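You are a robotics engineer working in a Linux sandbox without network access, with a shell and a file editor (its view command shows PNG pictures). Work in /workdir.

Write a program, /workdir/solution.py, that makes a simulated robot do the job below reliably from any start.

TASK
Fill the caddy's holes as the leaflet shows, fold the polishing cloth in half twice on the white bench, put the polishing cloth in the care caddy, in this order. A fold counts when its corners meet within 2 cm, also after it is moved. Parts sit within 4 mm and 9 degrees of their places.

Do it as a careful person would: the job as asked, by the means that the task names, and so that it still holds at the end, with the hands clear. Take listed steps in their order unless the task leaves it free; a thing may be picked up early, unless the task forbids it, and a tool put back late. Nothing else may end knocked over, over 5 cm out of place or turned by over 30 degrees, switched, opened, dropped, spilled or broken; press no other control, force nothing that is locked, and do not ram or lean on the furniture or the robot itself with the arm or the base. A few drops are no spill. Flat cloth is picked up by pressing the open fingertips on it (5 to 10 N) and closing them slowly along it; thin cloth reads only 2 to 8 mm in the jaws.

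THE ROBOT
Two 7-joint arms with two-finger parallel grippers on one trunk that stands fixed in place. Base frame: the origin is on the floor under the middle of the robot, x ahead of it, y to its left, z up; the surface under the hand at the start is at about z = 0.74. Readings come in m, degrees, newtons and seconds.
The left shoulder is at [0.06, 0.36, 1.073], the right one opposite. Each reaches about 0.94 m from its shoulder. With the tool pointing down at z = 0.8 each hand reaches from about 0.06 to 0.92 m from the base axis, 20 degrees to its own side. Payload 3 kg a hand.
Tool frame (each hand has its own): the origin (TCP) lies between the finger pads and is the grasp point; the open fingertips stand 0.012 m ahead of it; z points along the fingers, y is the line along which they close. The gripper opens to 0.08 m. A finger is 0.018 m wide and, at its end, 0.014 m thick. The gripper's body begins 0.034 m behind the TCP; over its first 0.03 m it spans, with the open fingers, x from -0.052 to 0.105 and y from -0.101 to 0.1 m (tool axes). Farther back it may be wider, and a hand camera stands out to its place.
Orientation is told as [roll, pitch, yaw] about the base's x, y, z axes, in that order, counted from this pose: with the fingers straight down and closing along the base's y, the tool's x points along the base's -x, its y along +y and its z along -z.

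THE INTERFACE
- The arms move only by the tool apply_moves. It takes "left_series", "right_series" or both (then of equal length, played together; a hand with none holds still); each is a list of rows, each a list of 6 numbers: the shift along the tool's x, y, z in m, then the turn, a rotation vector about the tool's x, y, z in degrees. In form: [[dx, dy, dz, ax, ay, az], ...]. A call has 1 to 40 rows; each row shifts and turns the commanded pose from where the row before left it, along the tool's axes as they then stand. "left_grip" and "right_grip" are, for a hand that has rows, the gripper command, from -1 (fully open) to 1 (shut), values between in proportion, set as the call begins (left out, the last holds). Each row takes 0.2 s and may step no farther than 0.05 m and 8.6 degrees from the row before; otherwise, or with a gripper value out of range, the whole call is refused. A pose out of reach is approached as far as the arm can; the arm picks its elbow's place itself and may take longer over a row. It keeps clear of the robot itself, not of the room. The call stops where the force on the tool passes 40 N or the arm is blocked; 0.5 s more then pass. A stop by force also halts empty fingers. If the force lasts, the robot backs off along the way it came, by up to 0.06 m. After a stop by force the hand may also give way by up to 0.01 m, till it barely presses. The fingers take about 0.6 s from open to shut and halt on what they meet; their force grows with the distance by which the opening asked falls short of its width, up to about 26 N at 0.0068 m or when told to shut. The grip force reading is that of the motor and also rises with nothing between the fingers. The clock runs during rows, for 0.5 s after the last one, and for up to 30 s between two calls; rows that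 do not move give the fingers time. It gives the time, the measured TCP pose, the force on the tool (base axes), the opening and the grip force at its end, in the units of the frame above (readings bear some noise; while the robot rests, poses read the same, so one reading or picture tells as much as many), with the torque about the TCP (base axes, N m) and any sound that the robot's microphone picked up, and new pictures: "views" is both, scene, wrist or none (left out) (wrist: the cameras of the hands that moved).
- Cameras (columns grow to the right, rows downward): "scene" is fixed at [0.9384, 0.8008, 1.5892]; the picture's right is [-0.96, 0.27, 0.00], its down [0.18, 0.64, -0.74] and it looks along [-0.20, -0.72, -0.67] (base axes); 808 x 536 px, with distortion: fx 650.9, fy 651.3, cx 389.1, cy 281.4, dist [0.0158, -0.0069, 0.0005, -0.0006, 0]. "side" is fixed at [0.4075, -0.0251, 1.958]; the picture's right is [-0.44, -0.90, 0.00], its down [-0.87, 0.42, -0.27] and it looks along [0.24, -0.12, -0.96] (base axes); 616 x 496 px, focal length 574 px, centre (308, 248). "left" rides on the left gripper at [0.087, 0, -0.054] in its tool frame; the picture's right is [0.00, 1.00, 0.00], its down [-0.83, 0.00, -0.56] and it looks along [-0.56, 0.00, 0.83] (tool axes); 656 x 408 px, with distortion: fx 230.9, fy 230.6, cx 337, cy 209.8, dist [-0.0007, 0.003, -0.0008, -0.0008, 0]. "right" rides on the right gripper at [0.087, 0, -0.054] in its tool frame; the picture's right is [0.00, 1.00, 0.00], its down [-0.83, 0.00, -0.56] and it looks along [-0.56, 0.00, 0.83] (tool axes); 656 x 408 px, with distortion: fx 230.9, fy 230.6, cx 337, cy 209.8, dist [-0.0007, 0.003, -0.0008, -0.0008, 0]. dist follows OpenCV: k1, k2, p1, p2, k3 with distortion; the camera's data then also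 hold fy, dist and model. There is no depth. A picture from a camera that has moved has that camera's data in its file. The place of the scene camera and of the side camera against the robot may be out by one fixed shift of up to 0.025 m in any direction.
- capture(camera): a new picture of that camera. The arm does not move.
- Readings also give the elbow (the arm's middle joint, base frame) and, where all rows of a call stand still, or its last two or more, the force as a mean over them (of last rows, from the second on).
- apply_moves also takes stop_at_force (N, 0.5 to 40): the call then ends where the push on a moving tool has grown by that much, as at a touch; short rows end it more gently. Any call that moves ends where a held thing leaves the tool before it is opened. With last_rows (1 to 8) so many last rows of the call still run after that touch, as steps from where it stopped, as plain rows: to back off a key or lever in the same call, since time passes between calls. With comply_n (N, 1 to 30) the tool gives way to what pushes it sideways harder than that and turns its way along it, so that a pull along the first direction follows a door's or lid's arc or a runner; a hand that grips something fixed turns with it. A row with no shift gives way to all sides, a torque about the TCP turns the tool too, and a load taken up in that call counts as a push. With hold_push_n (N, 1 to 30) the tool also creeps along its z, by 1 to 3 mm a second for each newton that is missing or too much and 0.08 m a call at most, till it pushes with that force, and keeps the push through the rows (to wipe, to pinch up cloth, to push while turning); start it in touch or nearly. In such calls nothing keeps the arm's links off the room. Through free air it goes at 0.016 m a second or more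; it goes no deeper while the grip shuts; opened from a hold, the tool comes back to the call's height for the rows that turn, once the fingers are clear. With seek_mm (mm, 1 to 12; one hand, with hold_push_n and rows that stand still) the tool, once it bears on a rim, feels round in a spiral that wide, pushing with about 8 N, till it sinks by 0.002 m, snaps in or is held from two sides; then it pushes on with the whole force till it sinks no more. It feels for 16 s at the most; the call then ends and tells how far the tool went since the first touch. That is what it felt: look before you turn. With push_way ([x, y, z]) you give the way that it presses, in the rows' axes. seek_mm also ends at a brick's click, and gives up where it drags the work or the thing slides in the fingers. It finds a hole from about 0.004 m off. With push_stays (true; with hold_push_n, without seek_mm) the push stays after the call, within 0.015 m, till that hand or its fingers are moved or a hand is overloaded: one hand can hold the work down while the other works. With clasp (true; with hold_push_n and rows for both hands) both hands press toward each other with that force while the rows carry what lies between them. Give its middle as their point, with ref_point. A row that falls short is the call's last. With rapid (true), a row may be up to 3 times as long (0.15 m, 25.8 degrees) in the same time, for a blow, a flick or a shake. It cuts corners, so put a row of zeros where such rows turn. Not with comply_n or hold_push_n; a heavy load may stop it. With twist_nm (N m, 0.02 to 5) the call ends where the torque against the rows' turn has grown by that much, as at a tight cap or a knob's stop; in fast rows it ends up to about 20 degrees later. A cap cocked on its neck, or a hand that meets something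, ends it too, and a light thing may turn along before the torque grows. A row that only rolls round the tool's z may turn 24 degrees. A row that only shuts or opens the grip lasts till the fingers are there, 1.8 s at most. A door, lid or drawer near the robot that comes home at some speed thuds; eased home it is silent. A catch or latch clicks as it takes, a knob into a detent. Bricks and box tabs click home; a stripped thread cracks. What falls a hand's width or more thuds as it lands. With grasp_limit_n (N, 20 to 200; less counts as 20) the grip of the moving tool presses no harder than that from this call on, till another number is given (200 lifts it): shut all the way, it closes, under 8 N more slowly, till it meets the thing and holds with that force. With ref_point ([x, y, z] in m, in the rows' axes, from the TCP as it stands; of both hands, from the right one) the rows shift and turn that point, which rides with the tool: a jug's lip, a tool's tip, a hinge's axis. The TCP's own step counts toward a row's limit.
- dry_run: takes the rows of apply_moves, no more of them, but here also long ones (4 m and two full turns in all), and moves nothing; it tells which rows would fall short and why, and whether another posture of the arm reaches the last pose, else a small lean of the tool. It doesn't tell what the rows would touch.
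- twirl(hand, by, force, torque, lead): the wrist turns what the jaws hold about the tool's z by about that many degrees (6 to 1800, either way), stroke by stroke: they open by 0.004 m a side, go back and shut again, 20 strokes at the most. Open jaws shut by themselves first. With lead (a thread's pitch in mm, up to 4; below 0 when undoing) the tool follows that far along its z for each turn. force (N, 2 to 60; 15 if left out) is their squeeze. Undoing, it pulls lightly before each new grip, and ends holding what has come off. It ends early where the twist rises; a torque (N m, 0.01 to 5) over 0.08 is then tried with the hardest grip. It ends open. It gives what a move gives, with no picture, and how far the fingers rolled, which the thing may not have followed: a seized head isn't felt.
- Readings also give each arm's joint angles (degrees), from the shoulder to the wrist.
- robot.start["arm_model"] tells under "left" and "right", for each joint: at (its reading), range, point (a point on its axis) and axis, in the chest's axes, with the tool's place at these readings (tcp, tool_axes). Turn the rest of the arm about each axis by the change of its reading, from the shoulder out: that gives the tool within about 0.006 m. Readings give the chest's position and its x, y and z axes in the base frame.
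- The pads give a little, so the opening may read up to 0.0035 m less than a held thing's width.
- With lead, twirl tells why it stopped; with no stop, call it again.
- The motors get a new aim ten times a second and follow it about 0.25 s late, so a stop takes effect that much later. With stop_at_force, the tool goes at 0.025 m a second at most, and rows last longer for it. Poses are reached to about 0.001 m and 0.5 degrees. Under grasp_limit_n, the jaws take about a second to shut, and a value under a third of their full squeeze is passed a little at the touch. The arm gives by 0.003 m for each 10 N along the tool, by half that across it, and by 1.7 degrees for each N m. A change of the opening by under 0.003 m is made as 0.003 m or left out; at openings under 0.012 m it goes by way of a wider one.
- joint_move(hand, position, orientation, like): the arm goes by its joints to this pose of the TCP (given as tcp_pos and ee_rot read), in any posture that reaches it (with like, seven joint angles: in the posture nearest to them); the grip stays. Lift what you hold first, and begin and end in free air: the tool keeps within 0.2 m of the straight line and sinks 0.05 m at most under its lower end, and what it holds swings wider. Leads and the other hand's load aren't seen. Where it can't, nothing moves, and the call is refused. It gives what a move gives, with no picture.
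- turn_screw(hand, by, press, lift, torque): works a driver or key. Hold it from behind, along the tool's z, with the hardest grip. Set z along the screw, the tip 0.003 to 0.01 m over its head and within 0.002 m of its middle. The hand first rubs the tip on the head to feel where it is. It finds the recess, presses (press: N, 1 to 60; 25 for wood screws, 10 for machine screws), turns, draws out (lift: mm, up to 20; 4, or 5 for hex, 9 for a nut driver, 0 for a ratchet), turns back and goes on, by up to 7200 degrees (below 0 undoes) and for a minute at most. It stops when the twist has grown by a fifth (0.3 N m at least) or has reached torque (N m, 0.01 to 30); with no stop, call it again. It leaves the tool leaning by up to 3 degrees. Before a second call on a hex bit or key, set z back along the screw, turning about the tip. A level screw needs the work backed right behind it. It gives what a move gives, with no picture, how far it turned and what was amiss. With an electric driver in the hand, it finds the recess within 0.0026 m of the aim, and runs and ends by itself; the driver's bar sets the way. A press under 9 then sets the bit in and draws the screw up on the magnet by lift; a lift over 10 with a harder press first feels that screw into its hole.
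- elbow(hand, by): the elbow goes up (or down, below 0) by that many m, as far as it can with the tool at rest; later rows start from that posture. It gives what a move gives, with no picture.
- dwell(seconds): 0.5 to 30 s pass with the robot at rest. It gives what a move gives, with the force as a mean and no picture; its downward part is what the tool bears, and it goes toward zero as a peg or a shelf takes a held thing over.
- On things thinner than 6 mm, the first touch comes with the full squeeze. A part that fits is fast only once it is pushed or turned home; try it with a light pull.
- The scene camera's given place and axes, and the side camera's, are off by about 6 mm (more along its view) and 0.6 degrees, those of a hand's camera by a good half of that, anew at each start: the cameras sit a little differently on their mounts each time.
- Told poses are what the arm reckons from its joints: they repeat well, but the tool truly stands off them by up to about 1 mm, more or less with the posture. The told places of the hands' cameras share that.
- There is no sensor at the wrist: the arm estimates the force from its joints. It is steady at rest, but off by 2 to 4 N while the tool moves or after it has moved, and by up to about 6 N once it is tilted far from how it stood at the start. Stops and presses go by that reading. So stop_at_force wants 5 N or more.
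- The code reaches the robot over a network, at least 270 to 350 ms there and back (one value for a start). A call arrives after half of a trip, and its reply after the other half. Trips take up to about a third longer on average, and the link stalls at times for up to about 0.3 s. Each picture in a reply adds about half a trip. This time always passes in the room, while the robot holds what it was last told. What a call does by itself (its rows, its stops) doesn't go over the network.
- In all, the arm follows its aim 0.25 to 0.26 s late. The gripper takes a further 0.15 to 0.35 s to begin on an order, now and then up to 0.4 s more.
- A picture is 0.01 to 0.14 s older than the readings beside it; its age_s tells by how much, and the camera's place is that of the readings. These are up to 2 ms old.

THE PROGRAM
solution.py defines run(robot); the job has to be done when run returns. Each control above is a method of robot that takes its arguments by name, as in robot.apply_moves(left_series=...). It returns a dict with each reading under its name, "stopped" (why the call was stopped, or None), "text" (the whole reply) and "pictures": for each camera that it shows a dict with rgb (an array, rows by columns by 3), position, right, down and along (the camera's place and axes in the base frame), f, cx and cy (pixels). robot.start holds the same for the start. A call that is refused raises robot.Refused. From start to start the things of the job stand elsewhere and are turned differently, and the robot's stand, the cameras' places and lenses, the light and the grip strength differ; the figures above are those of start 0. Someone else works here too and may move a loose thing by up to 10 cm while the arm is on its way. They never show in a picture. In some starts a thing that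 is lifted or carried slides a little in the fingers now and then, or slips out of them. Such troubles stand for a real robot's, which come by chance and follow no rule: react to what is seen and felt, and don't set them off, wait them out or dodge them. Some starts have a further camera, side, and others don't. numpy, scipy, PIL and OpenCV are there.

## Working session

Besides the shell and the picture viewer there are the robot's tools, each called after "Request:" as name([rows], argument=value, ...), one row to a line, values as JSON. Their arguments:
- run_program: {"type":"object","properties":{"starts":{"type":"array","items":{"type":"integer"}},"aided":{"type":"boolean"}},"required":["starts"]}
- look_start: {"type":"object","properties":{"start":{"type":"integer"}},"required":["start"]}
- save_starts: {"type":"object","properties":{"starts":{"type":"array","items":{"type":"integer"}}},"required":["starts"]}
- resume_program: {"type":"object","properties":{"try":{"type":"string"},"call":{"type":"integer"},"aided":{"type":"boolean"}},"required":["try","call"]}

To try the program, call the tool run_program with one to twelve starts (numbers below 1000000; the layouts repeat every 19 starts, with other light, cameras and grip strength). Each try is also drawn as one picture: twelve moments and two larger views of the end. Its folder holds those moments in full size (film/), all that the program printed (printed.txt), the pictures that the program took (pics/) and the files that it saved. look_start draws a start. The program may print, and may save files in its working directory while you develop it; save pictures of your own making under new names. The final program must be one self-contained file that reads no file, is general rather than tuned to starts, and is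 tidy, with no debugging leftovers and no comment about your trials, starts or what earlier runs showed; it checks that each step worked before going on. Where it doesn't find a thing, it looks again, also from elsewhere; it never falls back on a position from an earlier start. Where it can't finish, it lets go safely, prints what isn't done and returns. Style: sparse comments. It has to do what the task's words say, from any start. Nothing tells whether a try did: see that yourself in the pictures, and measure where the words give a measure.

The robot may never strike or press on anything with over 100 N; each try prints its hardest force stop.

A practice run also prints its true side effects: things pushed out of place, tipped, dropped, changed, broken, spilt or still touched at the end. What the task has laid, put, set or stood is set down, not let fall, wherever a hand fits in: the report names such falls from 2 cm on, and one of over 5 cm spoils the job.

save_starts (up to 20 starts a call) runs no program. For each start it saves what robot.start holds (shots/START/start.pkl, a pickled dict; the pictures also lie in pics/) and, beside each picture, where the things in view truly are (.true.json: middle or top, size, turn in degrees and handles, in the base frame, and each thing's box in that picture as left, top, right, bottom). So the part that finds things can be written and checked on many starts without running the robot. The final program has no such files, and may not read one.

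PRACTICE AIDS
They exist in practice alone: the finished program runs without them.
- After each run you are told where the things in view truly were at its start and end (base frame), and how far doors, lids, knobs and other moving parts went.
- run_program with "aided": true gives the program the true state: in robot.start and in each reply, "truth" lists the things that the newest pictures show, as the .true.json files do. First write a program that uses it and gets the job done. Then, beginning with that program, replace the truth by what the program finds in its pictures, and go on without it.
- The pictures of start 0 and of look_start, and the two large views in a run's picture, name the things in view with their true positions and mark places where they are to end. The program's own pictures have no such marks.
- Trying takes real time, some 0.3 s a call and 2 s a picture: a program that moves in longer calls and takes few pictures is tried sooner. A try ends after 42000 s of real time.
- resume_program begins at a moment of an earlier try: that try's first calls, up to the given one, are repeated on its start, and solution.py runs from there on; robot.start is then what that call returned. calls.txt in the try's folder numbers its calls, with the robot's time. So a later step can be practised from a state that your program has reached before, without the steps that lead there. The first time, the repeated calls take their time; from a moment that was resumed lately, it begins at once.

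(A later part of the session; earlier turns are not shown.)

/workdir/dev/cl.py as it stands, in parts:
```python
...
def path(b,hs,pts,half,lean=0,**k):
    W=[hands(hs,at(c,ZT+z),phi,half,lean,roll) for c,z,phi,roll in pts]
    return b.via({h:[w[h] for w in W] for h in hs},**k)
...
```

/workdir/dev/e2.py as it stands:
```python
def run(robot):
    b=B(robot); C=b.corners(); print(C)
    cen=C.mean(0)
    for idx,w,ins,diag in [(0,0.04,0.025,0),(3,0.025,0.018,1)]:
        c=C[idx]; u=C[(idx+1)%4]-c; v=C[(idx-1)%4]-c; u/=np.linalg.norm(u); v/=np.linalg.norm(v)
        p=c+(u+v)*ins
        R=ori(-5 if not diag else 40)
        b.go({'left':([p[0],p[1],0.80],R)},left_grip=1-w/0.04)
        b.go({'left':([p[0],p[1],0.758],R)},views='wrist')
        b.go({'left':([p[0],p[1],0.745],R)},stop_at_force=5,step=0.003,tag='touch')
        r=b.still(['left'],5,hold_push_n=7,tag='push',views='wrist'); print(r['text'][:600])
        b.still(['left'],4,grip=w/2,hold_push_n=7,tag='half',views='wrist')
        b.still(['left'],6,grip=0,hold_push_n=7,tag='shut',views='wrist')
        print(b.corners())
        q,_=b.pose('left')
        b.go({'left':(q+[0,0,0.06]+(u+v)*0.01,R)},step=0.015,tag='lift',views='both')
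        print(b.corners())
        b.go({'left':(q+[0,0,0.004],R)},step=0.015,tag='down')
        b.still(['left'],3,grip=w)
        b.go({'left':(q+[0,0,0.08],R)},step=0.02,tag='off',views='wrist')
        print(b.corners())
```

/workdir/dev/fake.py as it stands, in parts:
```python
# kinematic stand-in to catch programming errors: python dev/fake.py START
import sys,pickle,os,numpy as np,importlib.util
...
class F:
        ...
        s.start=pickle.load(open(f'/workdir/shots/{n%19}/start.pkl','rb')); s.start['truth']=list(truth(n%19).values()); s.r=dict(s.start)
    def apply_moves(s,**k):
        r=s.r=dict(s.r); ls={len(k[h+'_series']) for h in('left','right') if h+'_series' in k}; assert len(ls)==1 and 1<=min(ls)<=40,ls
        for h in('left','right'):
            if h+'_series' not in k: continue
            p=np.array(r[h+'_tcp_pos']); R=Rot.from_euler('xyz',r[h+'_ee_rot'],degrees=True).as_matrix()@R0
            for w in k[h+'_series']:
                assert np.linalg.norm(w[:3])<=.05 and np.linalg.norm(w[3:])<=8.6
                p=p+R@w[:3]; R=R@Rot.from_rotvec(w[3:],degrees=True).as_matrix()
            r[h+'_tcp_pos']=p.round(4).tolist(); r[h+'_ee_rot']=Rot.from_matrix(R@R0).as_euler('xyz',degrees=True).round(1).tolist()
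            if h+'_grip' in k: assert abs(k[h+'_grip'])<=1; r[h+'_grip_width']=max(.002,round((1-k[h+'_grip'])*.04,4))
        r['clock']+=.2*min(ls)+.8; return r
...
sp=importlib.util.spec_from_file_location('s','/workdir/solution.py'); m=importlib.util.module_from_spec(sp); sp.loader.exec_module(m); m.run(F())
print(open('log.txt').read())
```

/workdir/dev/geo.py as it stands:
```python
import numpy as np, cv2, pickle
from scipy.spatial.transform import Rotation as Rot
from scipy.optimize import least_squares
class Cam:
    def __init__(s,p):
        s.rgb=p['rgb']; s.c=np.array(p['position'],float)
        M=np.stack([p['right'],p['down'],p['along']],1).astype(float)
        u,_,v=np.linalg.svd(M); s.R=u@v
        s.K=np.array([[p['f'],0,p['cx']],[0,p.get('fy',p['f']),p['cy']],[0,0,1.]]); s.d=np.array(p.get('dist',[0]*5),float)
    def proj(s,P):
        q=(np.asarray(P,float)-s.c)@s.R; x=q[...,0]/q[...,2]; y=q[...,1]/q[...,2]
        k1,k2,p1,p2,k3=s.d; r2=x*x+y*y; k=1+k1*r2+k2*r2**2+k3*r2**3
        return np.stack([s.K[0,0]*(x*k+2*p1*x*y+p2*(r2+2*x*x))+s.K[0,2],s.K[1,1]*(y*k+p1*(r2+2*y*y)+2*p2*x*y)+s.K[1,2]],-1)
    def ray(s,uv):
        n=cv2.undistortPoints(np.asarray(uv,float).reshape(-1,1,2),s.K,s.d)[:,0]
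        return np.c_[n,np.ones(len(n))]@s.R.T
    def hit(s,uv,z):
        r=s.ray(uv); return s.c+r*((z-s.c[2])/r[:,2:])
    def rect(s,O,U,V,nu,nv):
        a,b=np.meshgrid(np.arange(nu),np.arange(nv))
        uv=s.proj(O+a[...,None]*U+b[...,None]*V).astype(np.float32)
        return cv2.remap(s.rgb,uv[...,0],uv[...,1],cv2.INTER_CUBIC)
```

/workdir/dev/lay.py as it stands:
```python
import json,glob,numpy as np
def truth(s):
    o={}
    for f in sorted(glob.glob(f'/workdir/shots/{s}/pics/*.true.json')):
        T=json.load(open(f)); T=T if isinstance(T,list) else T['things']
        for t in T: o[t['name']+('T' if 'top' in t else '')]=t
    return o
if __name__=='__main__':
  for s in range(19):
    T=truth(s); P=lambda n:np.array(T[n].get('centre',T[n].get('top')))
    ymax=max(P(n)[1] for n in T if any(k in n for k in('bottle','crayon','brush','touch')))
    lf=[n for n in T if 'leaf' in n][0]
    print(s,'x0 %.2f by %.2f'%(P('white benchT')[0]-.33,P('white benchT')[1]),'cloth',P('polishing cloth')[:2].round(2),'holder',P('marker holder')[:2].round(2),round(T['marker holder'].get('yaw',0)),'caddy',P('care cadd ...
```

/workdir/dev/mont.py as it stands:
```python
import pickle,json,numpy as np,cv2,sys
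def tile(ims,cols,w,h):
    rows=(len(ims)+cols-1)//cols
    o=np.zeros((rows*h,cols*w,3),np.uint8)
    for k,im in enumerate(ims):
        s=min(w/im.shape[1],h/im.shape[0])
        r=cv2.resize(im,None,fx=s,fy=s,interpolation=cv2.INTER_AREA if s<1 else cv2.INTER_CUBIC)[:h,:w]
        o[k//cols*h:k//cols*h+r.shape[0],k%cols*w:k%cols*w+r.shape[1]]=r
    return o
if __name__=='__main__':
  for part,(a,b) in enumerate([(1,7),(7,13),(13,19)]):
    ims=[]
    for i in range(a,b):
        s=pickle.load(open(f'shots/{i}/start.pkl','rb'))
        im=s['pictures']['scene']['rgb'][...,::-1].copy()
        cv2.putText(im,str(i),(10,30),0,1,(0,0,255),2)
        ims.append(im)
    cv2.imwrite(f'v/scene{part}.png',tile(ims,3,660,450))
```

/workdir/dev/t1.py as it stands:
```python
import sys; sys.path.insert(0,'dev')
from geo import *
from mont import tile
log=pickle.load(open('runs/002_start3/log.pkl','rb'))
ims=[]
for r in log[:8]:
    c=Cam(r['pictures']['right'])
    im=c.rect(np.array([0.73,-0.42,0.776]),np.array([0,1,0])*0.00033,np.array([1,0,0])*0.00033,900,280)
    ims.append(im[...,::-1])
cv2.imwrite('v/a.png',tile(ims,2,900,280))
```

View /workdir/v/a.png

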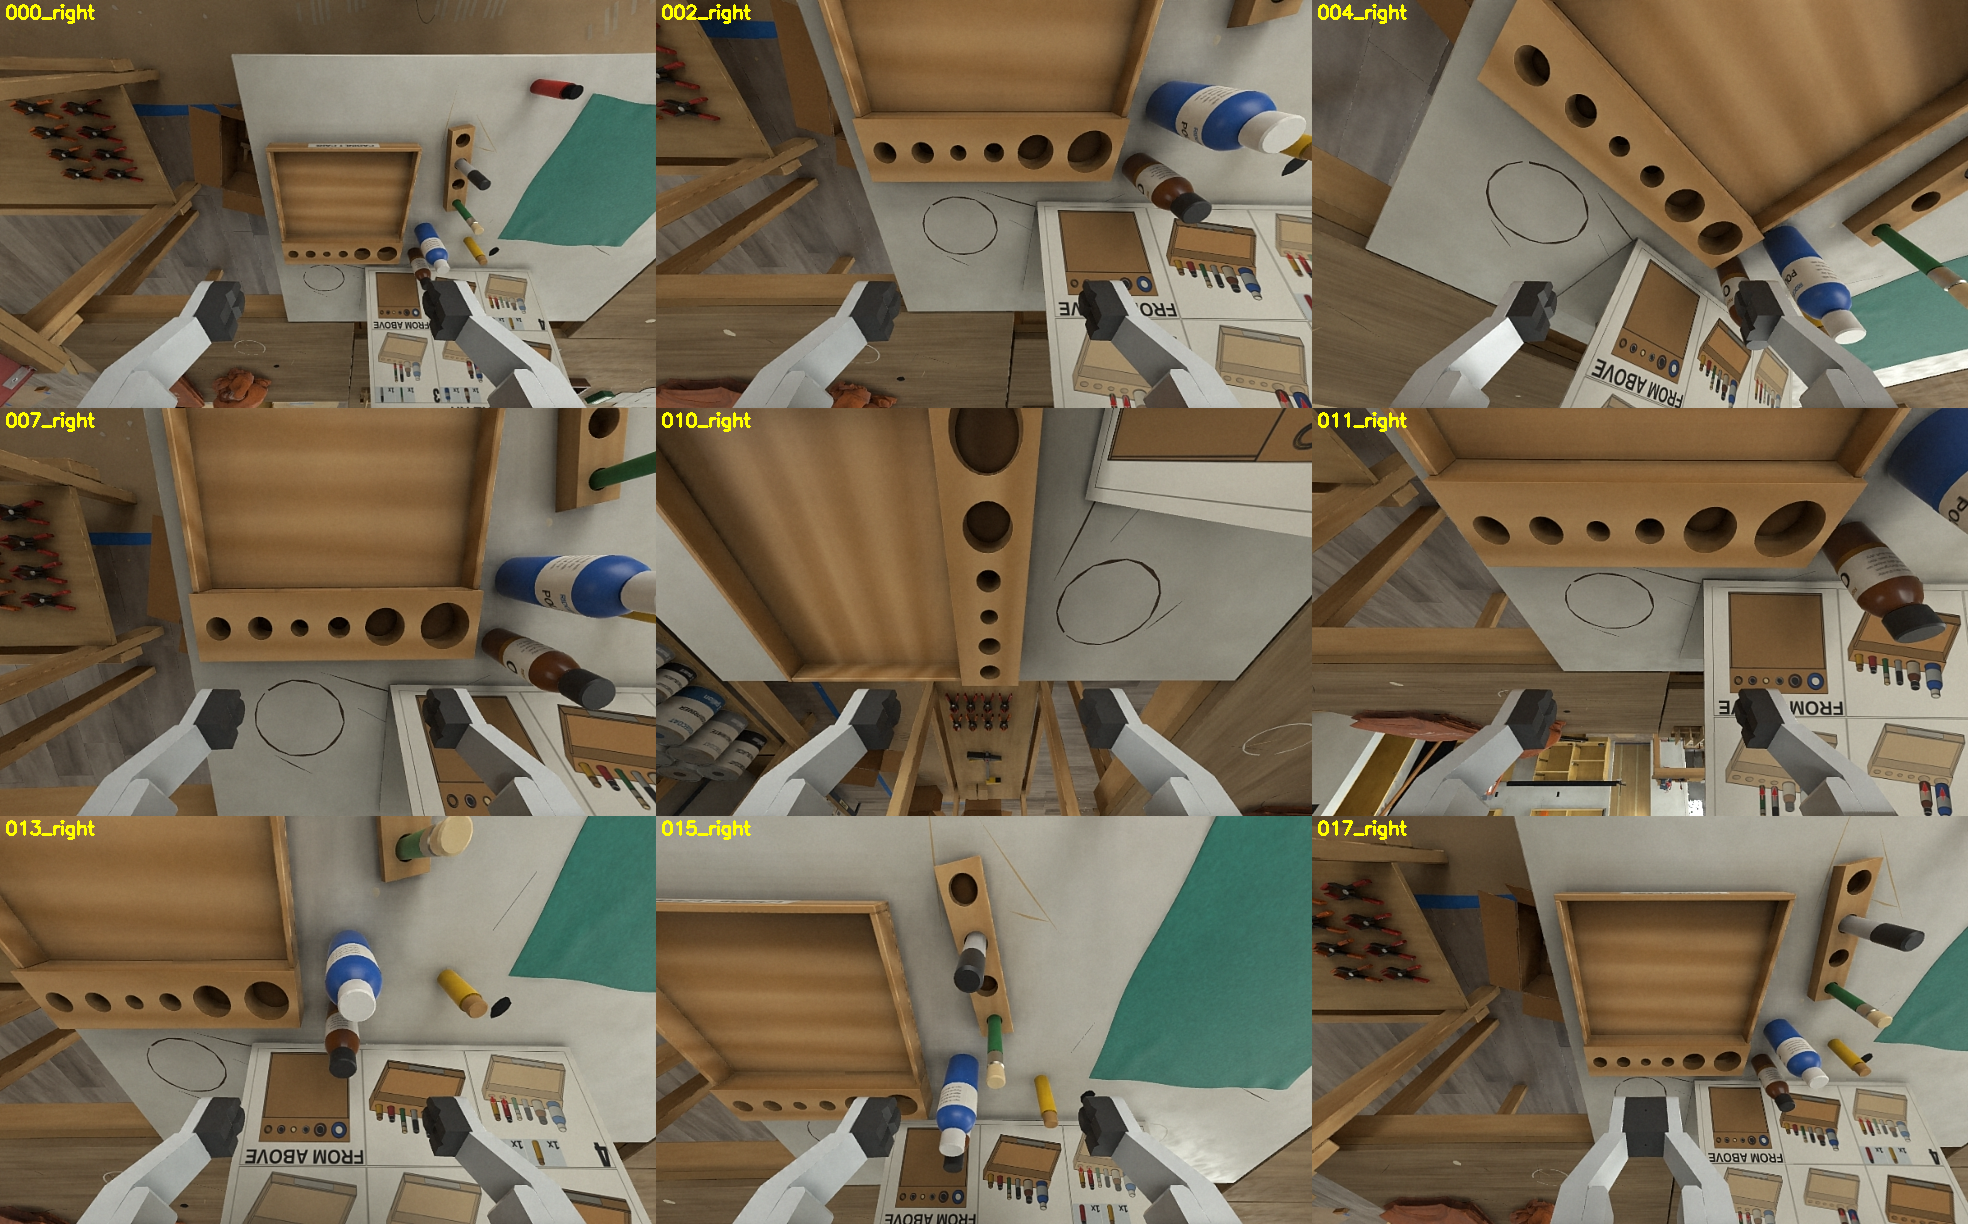

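```bash
cd /workdir; python - <<'E'
import sys,pickle; sys.path.insert(0,'dev')
from lay import *
np.set_printoptions(precision=3,suppress=True,linewidth=220)
for s in range(19):
    T=truth(s); S=pickle.load(open(f'shots/{s}/start.pkl','rb'))
    g=lambda n:np.array(T[n]['centre'][:2])
    oth=[(n,np.round(t.get('centre',t.get('top'))[:2],2).tolist()) for n,t in T.items() if not any(k in n for k in('bottle','crayon','brush','touch','caddy','cloth','white','holder','leaflet'))]
    print(s,np.round(S['left_tcp_pos'],2),np.round(S['right_tcp_pos'],2),'by',T['white benchT']['top'][1],'cad',g('care caddy'),T['care caddy']['yaw'],'leaf',g('care kit leaflet'),T['care kit leaflet']['yaw'],oth[:3])
print(S['arm_model']['right']['range'],S['right_joint angles'],S['right_ee_rot'])
E
```

```text
Traceback (most recent call last):
  File "<stdin>", line 8, in <module>
  File "<stdin>", line 6, in <lambda>
KeyError: 'care kit leaflet'
```

```bash
cd /workdir; python - <<'E'
import sys,pickle; sys.path.insert(0,'dev')
from lay import *
np.set_printoptions(precision=2,suppress=True,linewidth=220)
for s in range(19):
    T=truth(s); S=pickle.load(open(f'shots/{s}/start.pkl','rb'))
    g=lambda n:np.array(T[n]['centre'][:2]); lf=[n for n in T if 'leaf' in n]
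    oth=[(n,np.round(t.get('centre',t.get('top'))[:2],2).tolist()) for n,t in T.items() if not any(k in n for k in('bottle','crayon','brush','touch','caddy','cloth','white','holder','leaflet'))]
    print(s,np.round(S['left_tcp_pos'],2),np.round(S['right_tcp_pos'],2),'by',T['white benchT']['top'][1],'cad',g('care caddy'),T['care caddy']['yaw'],[(n[-8:],T[n].get('centre',T[n].get('top'))[:2],T[n].get('yaw')) for n in lf],oth[:3])
print(S['arm_model']['right']['range'],S['right_joint angles'],S['right_ee_rot'])
E
```

```text
0 [0.51 0.18 1.08] [ 0.58 -0.37  1.07] by -0.015 cad [ 0.64 -0.28] -7.0 [] []
1 [0.66 0.2  1.04] [ 0.53 -0.27  1.01] by -0.015 cad [ 0.58 -0.3 ] -93.0 [(' leaflet', [0.934, -0.02], -94.0)] []
2 [0.56 0.16 1.09] [ 0.51 -0.25  0.99] by -0.015 cad [ 0.57 -0.26] -89.0 [(' leaflet', [0.903, 0.027], -94.0)] []
3 [0.66 0.23 1.07] [ 0.49 -0.28  1.09] by 0.035 cad [ 0.67 -0.27] -90.0 [(' leaflet', [0.954, -0.003], -91.0)] []
4 [0.48 0.06 0.99] [ 0.46 -0.37  1.07] by -0.115 cad [ 0.67 -0.41] -79.0 [] []
5 [0.6  0.12 1.04] [ 0.59 -0.27  1.08] by -0.015 cad [ 0.62 -0.28] -90.0 [] []
6 [0.6  0.11 1.01] [ 0.5  -0.32  1.02] by -0.115 cad [ 0.62 -0.39] -177.0 [] []
7 [0.58 0.16 1.07] [ 0.5 -0.3  1. ] by -0.065 cad [ 0.66 -0.37] 84.0 [] []
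8 [0.54 0.3  1.09] [ 0.63 -0.19  1.02] by 0.085 cad [ 0.61 -0.18] -104.0 [] []
9 [0.64 0.15 1.06] [ 0.46 -0.34  1.05] by -0.065 cad [ 0.6  -0.37] 4.0 [] []
10 [0.67 0.15 1.02] [ 0.48 -0.33  1.09] by -0.065 cad [ 0.53 -0.33] -84.0 [] []
11 [0.63 0.16 1.05] [ 0.58 -0.28  1.05] by -0.015 cad [ 0.6 -0.3] 61.0 [(' leaflet', [0.918, -0.076], -90.0)] []
12 [0.58 0.11 1.  ] [ 0.51 -0.33  1.01] by -0.065 cad [ 0.47 -0.32] -92.0 [(' leaflet', [0.86, -0.177], -80.0)] []
13 [0.64 0.17 1.03] [ 0.52 -0.26  1.04] by 0.035 cad [ 0.63 -0.24] -93.0 [] []
14 [0.58 0.2  1.06] [ 0.53 -0.25  1.08] by -0.015 cad [ 0.64 -0.26] -95.0 [] []
15 [0.51 0.25 1.04] [ 0.53 -0.23  1.03] by 0.085 cad [ 0.54 -0.2 ] -91.0 [] []
16 [0.47 0.25 1.08] [ 0.53 -0.17  1.04] by 0.085 cad [ 0.69 -0.2 ] 99.0 [] []
17 [0.56 0.21 1.04] [ 0.58 -0.25  1.09] by 0.035 cad [ 0.55 -0.25] -171.0 [(' leaflet', [0.911, 0.058], -92.0)] []
18 [0.54 0.11 1.05] [ 0.51 -0.35  0.98] by -0.115 cad [ 0.74 -0.35] -176.0 [] []
[[-164.0, 164.0], [-99.0, 99.0], [-164.0, 164.0], [6.0, 174.0], [-164.0, 164.0], [-33.0, 179.0], [-209.0, 119.0]] [-0.1, -9.6, 1.0, 143.6, 0.3, 46.0, 0.8] [0.0, 0.0, -0.1]
```

```bash
cd /workdir; cat > dev/prof.py <<'E'
import sys,json,cv2,numpy as np; sys.path.insert(0,'dev')
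from geo import Cam; from lay import truth
T=truth(3); out=[]
def cam(n):
    j=json.load(open(f'runs/002_start3/pics/{n}_right.json')); j['rgb']=cv2.imread(f'runs/002_start3/pics/{n}_right.png'); return Cam(j)
for nm,n in [('polish bottle','002'),('polish bottle','004'),('oil bottle','007'),('oil bottle','011'),('touch-up marker','017'),('stencil brush','017'),('stencil brush','004'),('red wax crayon','000'),('yellow wax crayon','013')]:
    c=cam(n); p=np.array(T[nm]['centre']); p[2]=T[nm]['foot_top_z'][0]; d=c.c-p; d[2]=0; d/=np.linalg.norm(d); t=np.cross([0,0,1],d); r=T[nm]['size'][0]/2
    s=0.00025; im=c.rect(p-t*0.027+[0,0,0.14],t*s,np.array([0,0,-s]),216,620).copy()
    for k in range(0,14): y=int((0.14-k*0.01)/s); cv2.line(im,(0,y),(14,y),(0,0,255),1); cv2.putText(im,str(k),(16,y+4),0,.4,(0,0,255),1)
    e=c.c-p; cv2.putText(im,'el%d'%np.degrees(np.arctan2(e[2]-0.06,np.hypot(*e[:2]))),(120,610),0,.6,(0,0,255),2)
    out.append(im)
cv2.imwrite('v/a.png',np.hstack(out))
E
python dev/prof.py
```

```text
(no output)
```

View /workdir/v/a.png

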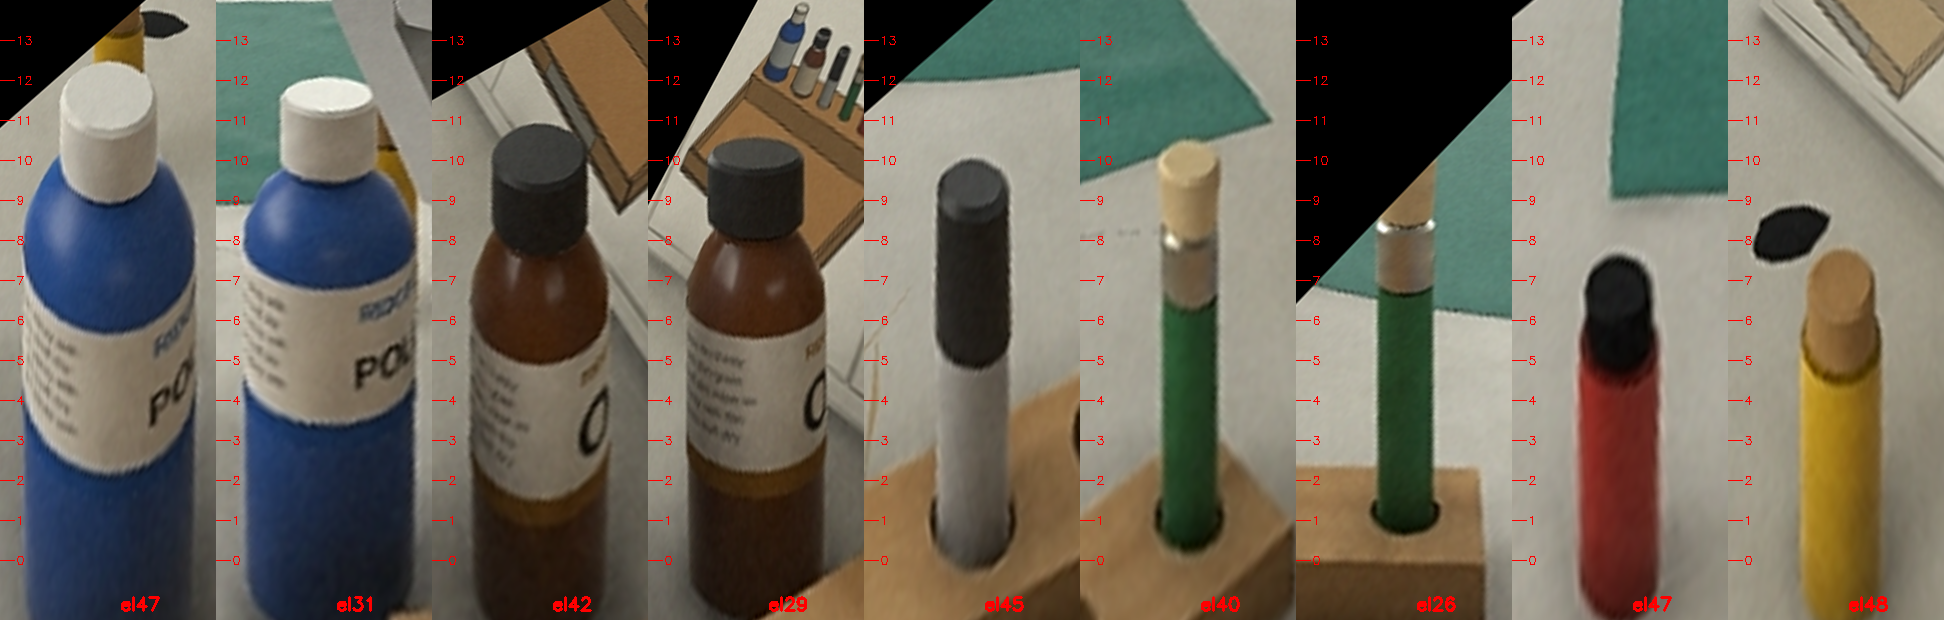

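```bash
cd /workdir; mkdir -p src
cat > src/a_head.py <<'E'
"""Fill the care caddy, fold the polishing cloth twice and lay it in the caddy's tray."""
from collections import namedtuple

import cv2
import numpy as np
from scipy import ndimage
from scipy.optimize import least_squares
from scipy.spatial.transform import Rotation as Rot

X, Y, Z = np.eye(3)
DOWN = np.diag([-1.0, 1.0, -1.0])
HANDS = ("left", "right")
SHOULDER = {"left": np.array([0.06, 0.36, 1.073]), "right": np.array([0.06, -0.36, 1.073])}
BENCH, FLOOR, RIM = 0.740, 0.746, 0.776
TIP = 0.012

# Lengths in mm. hole: place along the row and radius; hold: grip height and width;
# bands: from, to, radius and colour.
Kind = namedtuple("Kind", "hole hold bands")
KINDS = {
    "polish bottle": Kind((100.0, 22.15), (110, 24), [(0, 46, 21, "blue"), (46, 76, 21, "label"),
                                                      (76, 86, 21, "blue"), (99, 117, 12, "white")]),
    "oil bottle": Kind((44.5, 18.15), (95, 24), [(0, 26, 17, "brown"), (33, 63, 17, "label"),
                                                 (63, 73, 17, "brown"), (85, 102, 12, "black")]),
    "marker": Kind((2.0, 10.2), (82, 19), [(0, 57, 9, "grey"), (57, 96, 9.3, "black")]),
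    "brush": Kind((-34.0, 8.2), (77, 15), [(0, 70, 7, "green"), (86, 102, 7.5, "cream")]),
    "red crayon": Kind((-70.5, 11.2), (51, 20), [(0, 55, 10, "red"), (55, 72, 8.3, "black")]),
    "yellow crayon": Kind((-109.0, 11.2), (51, 20), [(0, 55, 10, "yellow"), (55, 72, 8.3, "tan")]),
}


class Trouble(Exception):
    pass


def unit(v):
    return v / np.maximum(np.linalg.norm(v, axis=-1, keepdims=True), 1e-9)


def norm(v):
    return np.linalg.norm(v, axis=-1)


def at(p, z):
    return np.array([p[0], p[1], z])


def heading(deg):
    a = np.radians(deg)
    return np.stack([np.cos(a), np.sin(a), 0 * a], -1)


def bearing(v):
    return np.degrees(np.arctan2(v[1], v[0]))


def wrap(deg):
    return (deg + 180) % 360 - 180


def about(axis, deg):
    return Rot.from_rotvec(unit(axis) * np.radians(deg)).as_matrix()


def ori(yaw, lean=0.0):
    """Tool axes; a positive lean tips the fingers away from the camera's side."""
    return Rot.from_euler("yz", [-lean, yaw], degrees=True).as_matrix() @ DOWN


def angle_between(a, b):
    return np.degrees(Rot.from_matrix(a.T @ b).magnitude())


def height(name):
    return KINDS[name].bands[-1][1] / 1000


def radius(name):
    return KINDS[name].bands[0][2] / 1000
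E
cat > src/c_arms.py <<'E'


class Arms:
    """Absolute poses on top of the robot's relative rows."""

    def __init__(self, robot):
        self.robot, self.reading = robot, robot.start

    def pose(self, hand):
        turn = Rot.from_euler("xyz", self.reading[hand + "_ee_rot"], degrees=True)
        return np.array(self.reading[hand + "_tcp_pos"]), turn.as_matrix() @ DOWN

    def width(self, hand):
        return self.reading[hand + "_grip_width"]

    def rows(self, ways, step, turn):
        now = {h: self.pose(h) for h in ways}
        rows = {h: [] for h in ways}
        for goals in zip(*ways.values()):
            legs = {h: (p - now[h][0], Rot.from_matrix(now[h][1].T @ R).as_rotvec()) for h, (p, R) in zip(ways, goals)}
            n = max(1, *(int(np.ceil(max(norm(s) / step, np.degrees(norm(w)) / turn))) for s, w in legs.values()))
            for h, (shift, w) in legs.items():
                for i in range(n):
                    axes = now[h][1] @ Rot.from_rotvec(w * i / n).as_matrix()
                    rows[h].append([*(shift @ axes / n).tolist(), *(np.degrees(w) / n).tolist()])
            now = dict(zip(ways, goals))
        return rows

    def play(self, rows, grip=None, **options):
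        if grip is not None:
            for h in rows:
                options[h + "_grip"] = float(np.clip(1 - (grip[h] if isinstance(grip, dict) else grip) / 0.04, -1, 1))
        for i in range(0, len(next(iter(rows.values()))), 40):
            self.reading = self.robot.apply_moves(**{h + "_series": r[i:i + 40] for h, r in rows.items()}, **options)
            DBG.call(self.reading, rows)  #D
            if self.reading["stopped"]:
                return False
        return True

    def follow(self, ways, step=0.04, turn=8.0, **options):
        """Move through the poses; tell whether the last one was reached."""
        done = self.play(self.rows(ways, step, turn), **options)
        return done and all(self.near(h, way[-1]) for h, way in ways.items())

    def near(self, hand, goal, within=0.005):
        p, R = self.pose(hand)
        return norm(p - goal[0]) < within and angle_between(R, goal[1]) < 4

    def go(self, hand, p, R, **options):
        return self.follow({hand: [(p, R)]}, **options)

    def shift(self, hands, by, **options):
        return self.follow({h: [(self.pose(h)[0] + by, self.pose(h)[1])] for h in hands}, **options)

    def rest(self, hands, count, **options):
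        return self.play({h: [[0.0] * 6] * count for h in hands}, **options)

    def reaches(self, hand, way):
        rows = self.rows({hand: way}, 0.3, 45.0)[hand]
        try:
            return "every row is in reach" in self.robot.dry_run(**{hand + "_series": rows})["text"]
        except self.robot.Refused:
            return False


def hand_gap(p, R, opening, balls):
    """Distance from the hand to the bench and to the balls (x, y, z, radius)."""
    w = opening / 2
    low = np.array([[-0.010, w, -0.012], [-0.011, w, -0.04], [-0.052, -1, -0.11], [-0.07, -1, -0.28]])
    high = np.array([[0.010, w + 0.016, TIP], [0.011, w + 0.028, -0.012], [0.105, 0.101, -0.034], [0.07, 0.07, -0.11]])
    q = (balls[:, :3] - p) @ R
    q[:, 1] = abs(q[:, 1])
    gap = norm(np.maximum(np.maximum(low - q[:, None], q[:, None] - high), 0)).min(1) - balls[:, 3]
    drop = np.minimum(low[2] * R[2], high[2] * R[2])
    return min(gap.min(), p[2] + drop[0] + drop[2] - 0.101 * abs(R[2, 1]) - BENCH)


def ease(hand, p, R):
    """How far (m, roughly) a pose is from the arm's full stretch, full fold and straight wrist."""
    z = R[:, 2]
    out = p - 0.21 * z - SHOULDER[hand]
    wrist = out - 0.088 * unit(out - (out @ z) * z)
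    span = norm(wrist)
    if span > 0.719:
        return 0.719 - span
    bend = np.arccos(np.clip((span ** 2 + 0.393 ** 2 - 0.327 ** 2) / (2 * span * 0.393), -1, 1)) - 0.21
    forearm = about(np.cross(Z, wrist), np.degrees(bend)) @ unit(wrist)
    return min(0.719 - span, span - 0.2, 0.1 * np.arccos(np.clip(forearm @ z, -1, 1)))


def yaw_range(hand, p):
    ahead = bearing(p - SHOULDER[hand])
    return ahead - 105, ahead + 195
E
cat > dev/dbg.py <<'E'


import os, pickle, time, traceback  #D
np.set_printoptions(precision=4, suppress=True, linewidth=200)  #D
def L(*a): print(*a, file=open('log.txt', 'a'))  #D
def mm(v): return np.round(np.asarray(v) * 1000, 1).tolist()  #D
class DBG:  #D
    T = {}; rec = []; tag = ''  #D
    @staticmethod  #D
    def see(r):  #D
        for t in r.get('truth') or []: DBG.T[t['name'] + ('T' if 'top' in t else '')] = t  #D
        if r.get('pictures'):  #D
            DBG.rec.append({'tag': DBG.tag, 'truth': dict(DBG.T), 'seen': [t['name'] for t in r.get('truth') or []], 'pics': {c: {k: v for k, v in p.items() if k != 'rgb'} for c, p in r['pictures'].items()}, **{k: v for k, v in r.items() if k.startswith(('left_', 'right_'))}})  #D
            pickle.dump(DBG.rec, open('rec.pkl', 'wb'))  #D
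    @staticmethod  #D
    def call(r, rows):  #D
        DBG.see(r)  #D
        for h in rows: L(' ', DBG.tag, h[0], r[h + '_tcp_pos'], r[h + '_ee_rot'], 'F', r[h + '_contact_force'], 'w', r[h + '_grip_width'], r['clock'], 'J', np.round(r[h + '_joint angles']).astype(int).tolist(), '!! ' + r['stopped'] if r['stopped'] else '', [l for l in r['text'].split('\n') if 'sound' in l or 'heard' in l] or '')  #D
    @staticmethod  #D
    def true(name): return next(t for n, t in DBG.T.items() if all(w in n for w in name.split()) and ('holder' in name or 'holder' not in n) and 'centre' in t)  #D
E
cat > dev/p1.py <<'E'


def stick(foot, axis, name):
    return np.array([[*(foot + axis * h / 1000), r / 1000] for a, b, r, _ in KINDS[name].bands
                     for h in np.linspace(a + min(r, 4), b - r * 0.6, 1 + int((b - a) / 8))])
def slab(c, yaw, sx, sy, top):
    u, v = np.meshgrid(np.linspace(-sx/2, sx/2, int(sx/.015)+2), np.linspace(-sy/2, sy/2, int(sy/.015)+2))
    return np.c_[at(c, top) + u.reshape(-1, 1) * heading(yaw) + v.reshape(-1, 1) * heading(yaw + 90), np.full(u.size, .001)]
def foot(name):
    t = DBG.true(name); return at(t['centre'], t['foot_top_z'][0])
def hole(name):
    t = DBG.true('caddy'); return at(t['centre'], FLOOR) + heading(t['yaw'] + 90) * 0.1035 + heading(t['yaw']) * KINDS[name].hole[0] / -1000
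def balls(skip=None):
    c, h = DBG.true('caddy'), DBG.true('holder')
    o = [stick(foot(n), Z, n) for n in KINDS if n != skip] + [slab(c['centre'], c['yaw'], .26, .27, RIM), slab(h['centre'], h['yaw'], .036, .164, .76)]
    return np.vstack(o + [DBG.leaf])
def plan(arms, name):
    kind = KINDS[name]; others = balls(name); f, g = foot(name), hole(name); hold = kind.hold[0] / 1000; w = kind.hold[1] / 1000
    yaw0 = arms.yaw; out = []
    for lean in (0, -12, 12, -24, 24, -36, 32):
        ends = []
        for p, op in ((f + Z * hold, w + 0.022), (g + Z * hold, w + 0.012)):
            lo, hi = yaw_range('right', p); e = []; near = others[norm(others[:, :3] - p) < 0.3]
            for yaw in np.arange(np.ceil(lo / 10) * 10, hi, 10):
                R = ori(yaw, lean); k = min(ease('right', p, R), ease('right', p + Z * .12, R))
                if k < 0.008: continue
                gap = hand_gap(p, R, op, near)
                e.append((min(gap, .018) + .3 * min(k, .05), yaw, gap, k))
            ends.append(e)
        out += [(a[0] + b[0] + min(a[2], b[2], .008) * 3 - 1e-4 * abs(lean) - 2e-5 * (abs(a[1] - b[1]) + .5 * abs(a[1] - yaw0)), lean, a, b) for a in ends[0] for b in ends[1]]
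    out.sort(key=lambda o: -o[0])
    for s, lean, a, b in out[:400:8]:
        p, q = f + Z * hold, g + Z * hold; p0 = arms.pose('right')[0]
        way = sweep(p0, (yaw0, arms.lean), at(p, .95), (a[1], lean)) + [(p, ori(a[1], lean))] + sweep(at(p, .97), (a[1], lean), at(q, .97), (b[1], lean)) + [(q, ori(b[1], lean))]
        if arms.reaches('right', way):
            L('# plan', name, lean, a[1], b[1], 'gap', mm([a[2], b[2]]), 'ease', mm([a[3], b[3]])); return lean, a[1], b[1]
        L('# no reach', lean, a[1], b[1])
    raise Trouble(name)
def sweep(p, a, q, b, deg=45, dist=1):
    n = int(max(abs(b[0] - a[0]) / deg, norm(q - p) / dist)) + 1
    return [(p + (q - p) * u, ori(a[0] + (b[0] - a[0]) * u, a[1] + (b[1] - a[1]) * u)) for u in np.linspace(0, 1, n + 1)]
def travel(arms, q, yaw, lean, name=None, **k):
    p, R = arms.pose('right'); others = balls(name)
    for z in np.arange(0.86, 1.08, 0.01):
        mid = sweep(at(p, max(z, p[2]) if name else max(z, min(p[2], q[2]))), (arms.yaw, arms.lean), at(q, max(z, q[2])), (yaw, lean), 10, 0.015)
        ok = all(hand_gap(a, B, .05, others) > 0.018 for a, B in mid)
        if ok and name:
            ok = all((norm(stick(a - Z * KINDS[name].hold[0] / 1000, Z, name)[:, None, :3] - others[:, :3]) - others[:, 3]).min() > radius(name) + .012 for a, B in mid)
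        if ok: break
    way = sweep(mid[0][0], (arms.yaw, arms.lean), mid[-1][0], (yaw, lean))
    if way[0][0][2] < p[2]: way = sweep(p, (arms.yaw, arms.lean), mid[-1][0], (yaw, lean))
    arms.yaw, arms.lean = yaw, lean
    return arms.follow({'right': way + [(q, ori(yaw, lean))]}, **k)
def run(robot):
    try: main(robot)
    except Exception: L('!! crash', traceback.format_exc())
def main(robot):
    arms = Arms(robot); DBG.tag = 'start'; DBG.see(robot.start); arms.yaw = arms.lean = 0; H = ['right']
    pl = np.array([.5, .48, 1.06]); DBG.tag = 'survey'
    arms.follow({'left': [(pl, ori(-60))], 'right': [(np.array([.6, -.3, 1.04]), ori(0, -15))]}, views='both'); arms.lean = -15
    for p, yaw, lean in [((.6, 0, 1.04), 0, -10), ((.62, -.14, 1.04), 90, 0), ((.62, -.2, 1.05), 170, -5), ((.62, .02, 1.04), -70, -5)]:
        arms.follow({'right': sweep(arms.pose('right')[0], (arms.yaw, arms.lean), np.array(p), (yaw, lean))[1:]}, views='wrist'); arms.yaw, arms.lean = yaw, lean
    lf = [t for n, t in DBG.T.items() if 'leaf' in n]
    c, yaw = (np.array(lf[0]['centre']), lf[0]['yaw'] + 90) if lf else (np.array([max(foot(n)[0] for n in KINDS) + .14, -.05, 0]), 0)
    L('# leaflet', bool(lf), c, yaw)
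    DBG.leaf = np.array([[*(at(c, BENCH) + heading(yaw) * (-.097 + .19 * u) + Z * .265 * u + heading(yaw + 90) * v), .002] for u in np.linspace(0, 1, 18) for v in np.linspace(-.21, .21, 22)])
    for name, kind in KINDS.items():
        hold, w = kind.hold[0] / 1000, kind.hold[1] / 1000
        for attempt in range(3):
            f = foot(name); lean, y1, y2 = plan(arms, name)
            DBG.tag = 'hover ' + name; travel(arms, at(f, max(.895, f[2] + hold + .06)), y1, lean, grip=w + .022, views='wrist')
            if norm(foot(name) - f) < .004: break
            L('# moved', name, mm(foot(name) - f))
        R = ori(y1, lean); f = foot(name)
        DBG.tag = 'down ' + name; arms.go('right', f + Z * hold, R, step=.02, views='wrist')
        arms.rest(H, 1, grip=0); DBG.tag = 'lift ' + name
        arms.shift(H, Z * .03, step=.012, views='wrist')
        g = hole(name); R = ori(y2, lean); DBG.tag = 'carry ' + name
        if not travel(arms, at(g + heading(y2) * .03, .872 + hold), y2, lean, name, views='wrist') and arms.width('right') < .005: L('# lost', name); arms.rest(H, 5, views='both'); continue
        t = DBG.true(name); L('# inhand', name, mm(t['centre'] - arms.pose('right')[0] + Z * (hold - height(name) / 2)), t['tilt'], 'hole moved', mm(hole(name) - g))
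        g = hole(name); DBG.tag = 'over ' + name
        arms.follow({'right': [(at(g, .872 + hold), R), (at(g, RIM + .008 + hold), R)]}, step=.025, views='wrist')
        DBG.tag = 'in ' + name; arms.go('right', g + Z * (hold - .002), R, step=.006, stop_at_force=8)
        L('# depth', name, mm(arms.pose('right')[0] - g - Z * hold))
        arms.rest(H, 1, grip=w + .012); DBG.tag = 'up ' + name; arms.go('right', at(g, .91), R, step=.025, views='wrist')
        t = DBG.true(name); L('# end', name, mm(foot(name) - g), t['tilt'])
    DBG.tag = 'end'; travel(arms, np.array([.55, 0, 1.04]), 60, -5, grip=.08, views='both')
E
python - <<'E'
import sys,json; sys.path.insert(0,'/workdir/dev')
from lay import *
T=truth(3); print(T['care caddy'],T['care caddyT'])
E
grep -n "hole\|0\.77" dev/t1.py dev/e2.py | head
```

```text
{'name': 'care caddy', 'centre': [0.673, -0.27, 0.758], 'size': [0.26, 0.27, 0.036], 'yaw': -90.0, 'tilt': 0, 'foot_top_z': [0.74, 0.776], 'box': [290, 217, 476, 403]} {'name': 'care caddy', 'top': [0.643, -0.27, 0.746], 'size': [0.248, 0.199], 'yaw': -90.0}
dev/t1.py:8:    im=c.rect(np.array([0.73,-0.42,0.776]),np.array([0,1,0])*0.00033,np.array([1,0,0])*0.00033,900,280)
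```

```bash
cd /workdir; python - <<'E'
s=open('dev/fake.py').read()
s=s.replace("    def apply_moves","    def dry_run(s,**k):\n        assert len(next(iter(k.values())))<=40; return {'text':'every row is in reach'}\n    def apply_moves")
s=s.replace("print(open('log.txt').read())","print(''.join(l for l in open('log.txt') if len(sys.argv)>2 or not l.startswith(' ') or 'File' in l))")
open('dev/fake.py','w').write(s)
E
cat src/a_head.py dev/dbg.py src/c_arms.py dev/p1.py > solution.py; for s in 3 1 12 18; do python dev/fake.py $s | grep -v "inhand\|depth\|# end"; done
```

```text
# leaflet True [ 0.954 -0.003  0.873] -1.0
# plan polish bottle 0 -70.0 -70.0 gap [20.4, 42.8] ease [70.0, 56.0]
# plan oil bottle 0 170.0 170.0 gap [14.5, 28.0] ease [10.3, 70.5]
# plan marker -12 170.0 170.0 gap [27.7, 37.2] ease [77.1, 95.4]
# plan brush -12 -40.0 -40.0 gap [18.4, 32.2] ease [113.2, 49.6]
# plan red crayon 0 -40.0 -40.0 gap [78.5, 8.0] ease [86.4, 86.8]
# plan yellow crayon 24 -50.0 0.0 gap [17.4, 7.4] ease [11.7, 54.7]

# leaflet True [ 0.934 -0.02   0.873] -4.0
# plan polish bottle 0 -70.0 -70.0 gap [39.9, 41.2] ease [81.5, 115.7]
# plan oil bottle -12 150.0 150.0 gap [22.7, 24.7] ease [56.5, 86.4]
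# plan marker 0 40.0 40.0 gap [21.5, 39.0] ease [99.6, 106.6]
# plan brush -12 40.0 40.0 gap [23.9, 32.2] ease [89.4, 131.1]
# plan red crayon -36 100.0 130.0 gap [18.2, 5.5] ease [54.5, 62.9]
# plan yellow crayon 0 120.0 120.0 gap [34.6, 8.0] ease [68.7, 100.1]

# leaflet True [ 0.86  -0.177  0.873] 10.0
# plan polish bottle 0 -50.0 -50.0 gap [19.0, 39.0] ease [114.2, 97.7]
# plan oil bottle -12 190.0 190.0 gap [14.0, 46.3] ease [69.8, 60.2]
# plan marker -12 180.0 180.0 gap [28.8, 37.3] ease [51.1, 56.2]
# plan brush -12 180.0 180.0 gap [18.3, 32.3] ease [59.2, 54.4]
# plan red crayon 0 -30.0 -30.0 gap [9.7, 8.0] ease [67.8, 81.2]
# plan yellow crayon 0 20.0 20.0 gap [13.9, 8.0] ease [58.2, 81.6]

# leaflet False [ 1.024 -0.05   0.   ] 0
# plan polish bottle -36 190.0 160.0 gap [19.9, 63.4] ease [49.2, 51.4]
# plan oil bottle -12 170.0 170.0 gap [22.2, 50.2] ease [77.7, 98.5]
# plan marker -12 170.0 170.0 gap [26.1, 37.2] ease [74.5, 87.2]
# plan brush -12 180.0 180.0 gap [18.3, 32.2] ease [84.8, 79.8]
# plan red crayon 24 -60.0 -90.0 gap [17.2, 6.6] ease [99.5, 101.1]
# plan yellow crayon 0 20.0 20.0 gap [13.8, 8.0] ease [81.1, 93.9]
```

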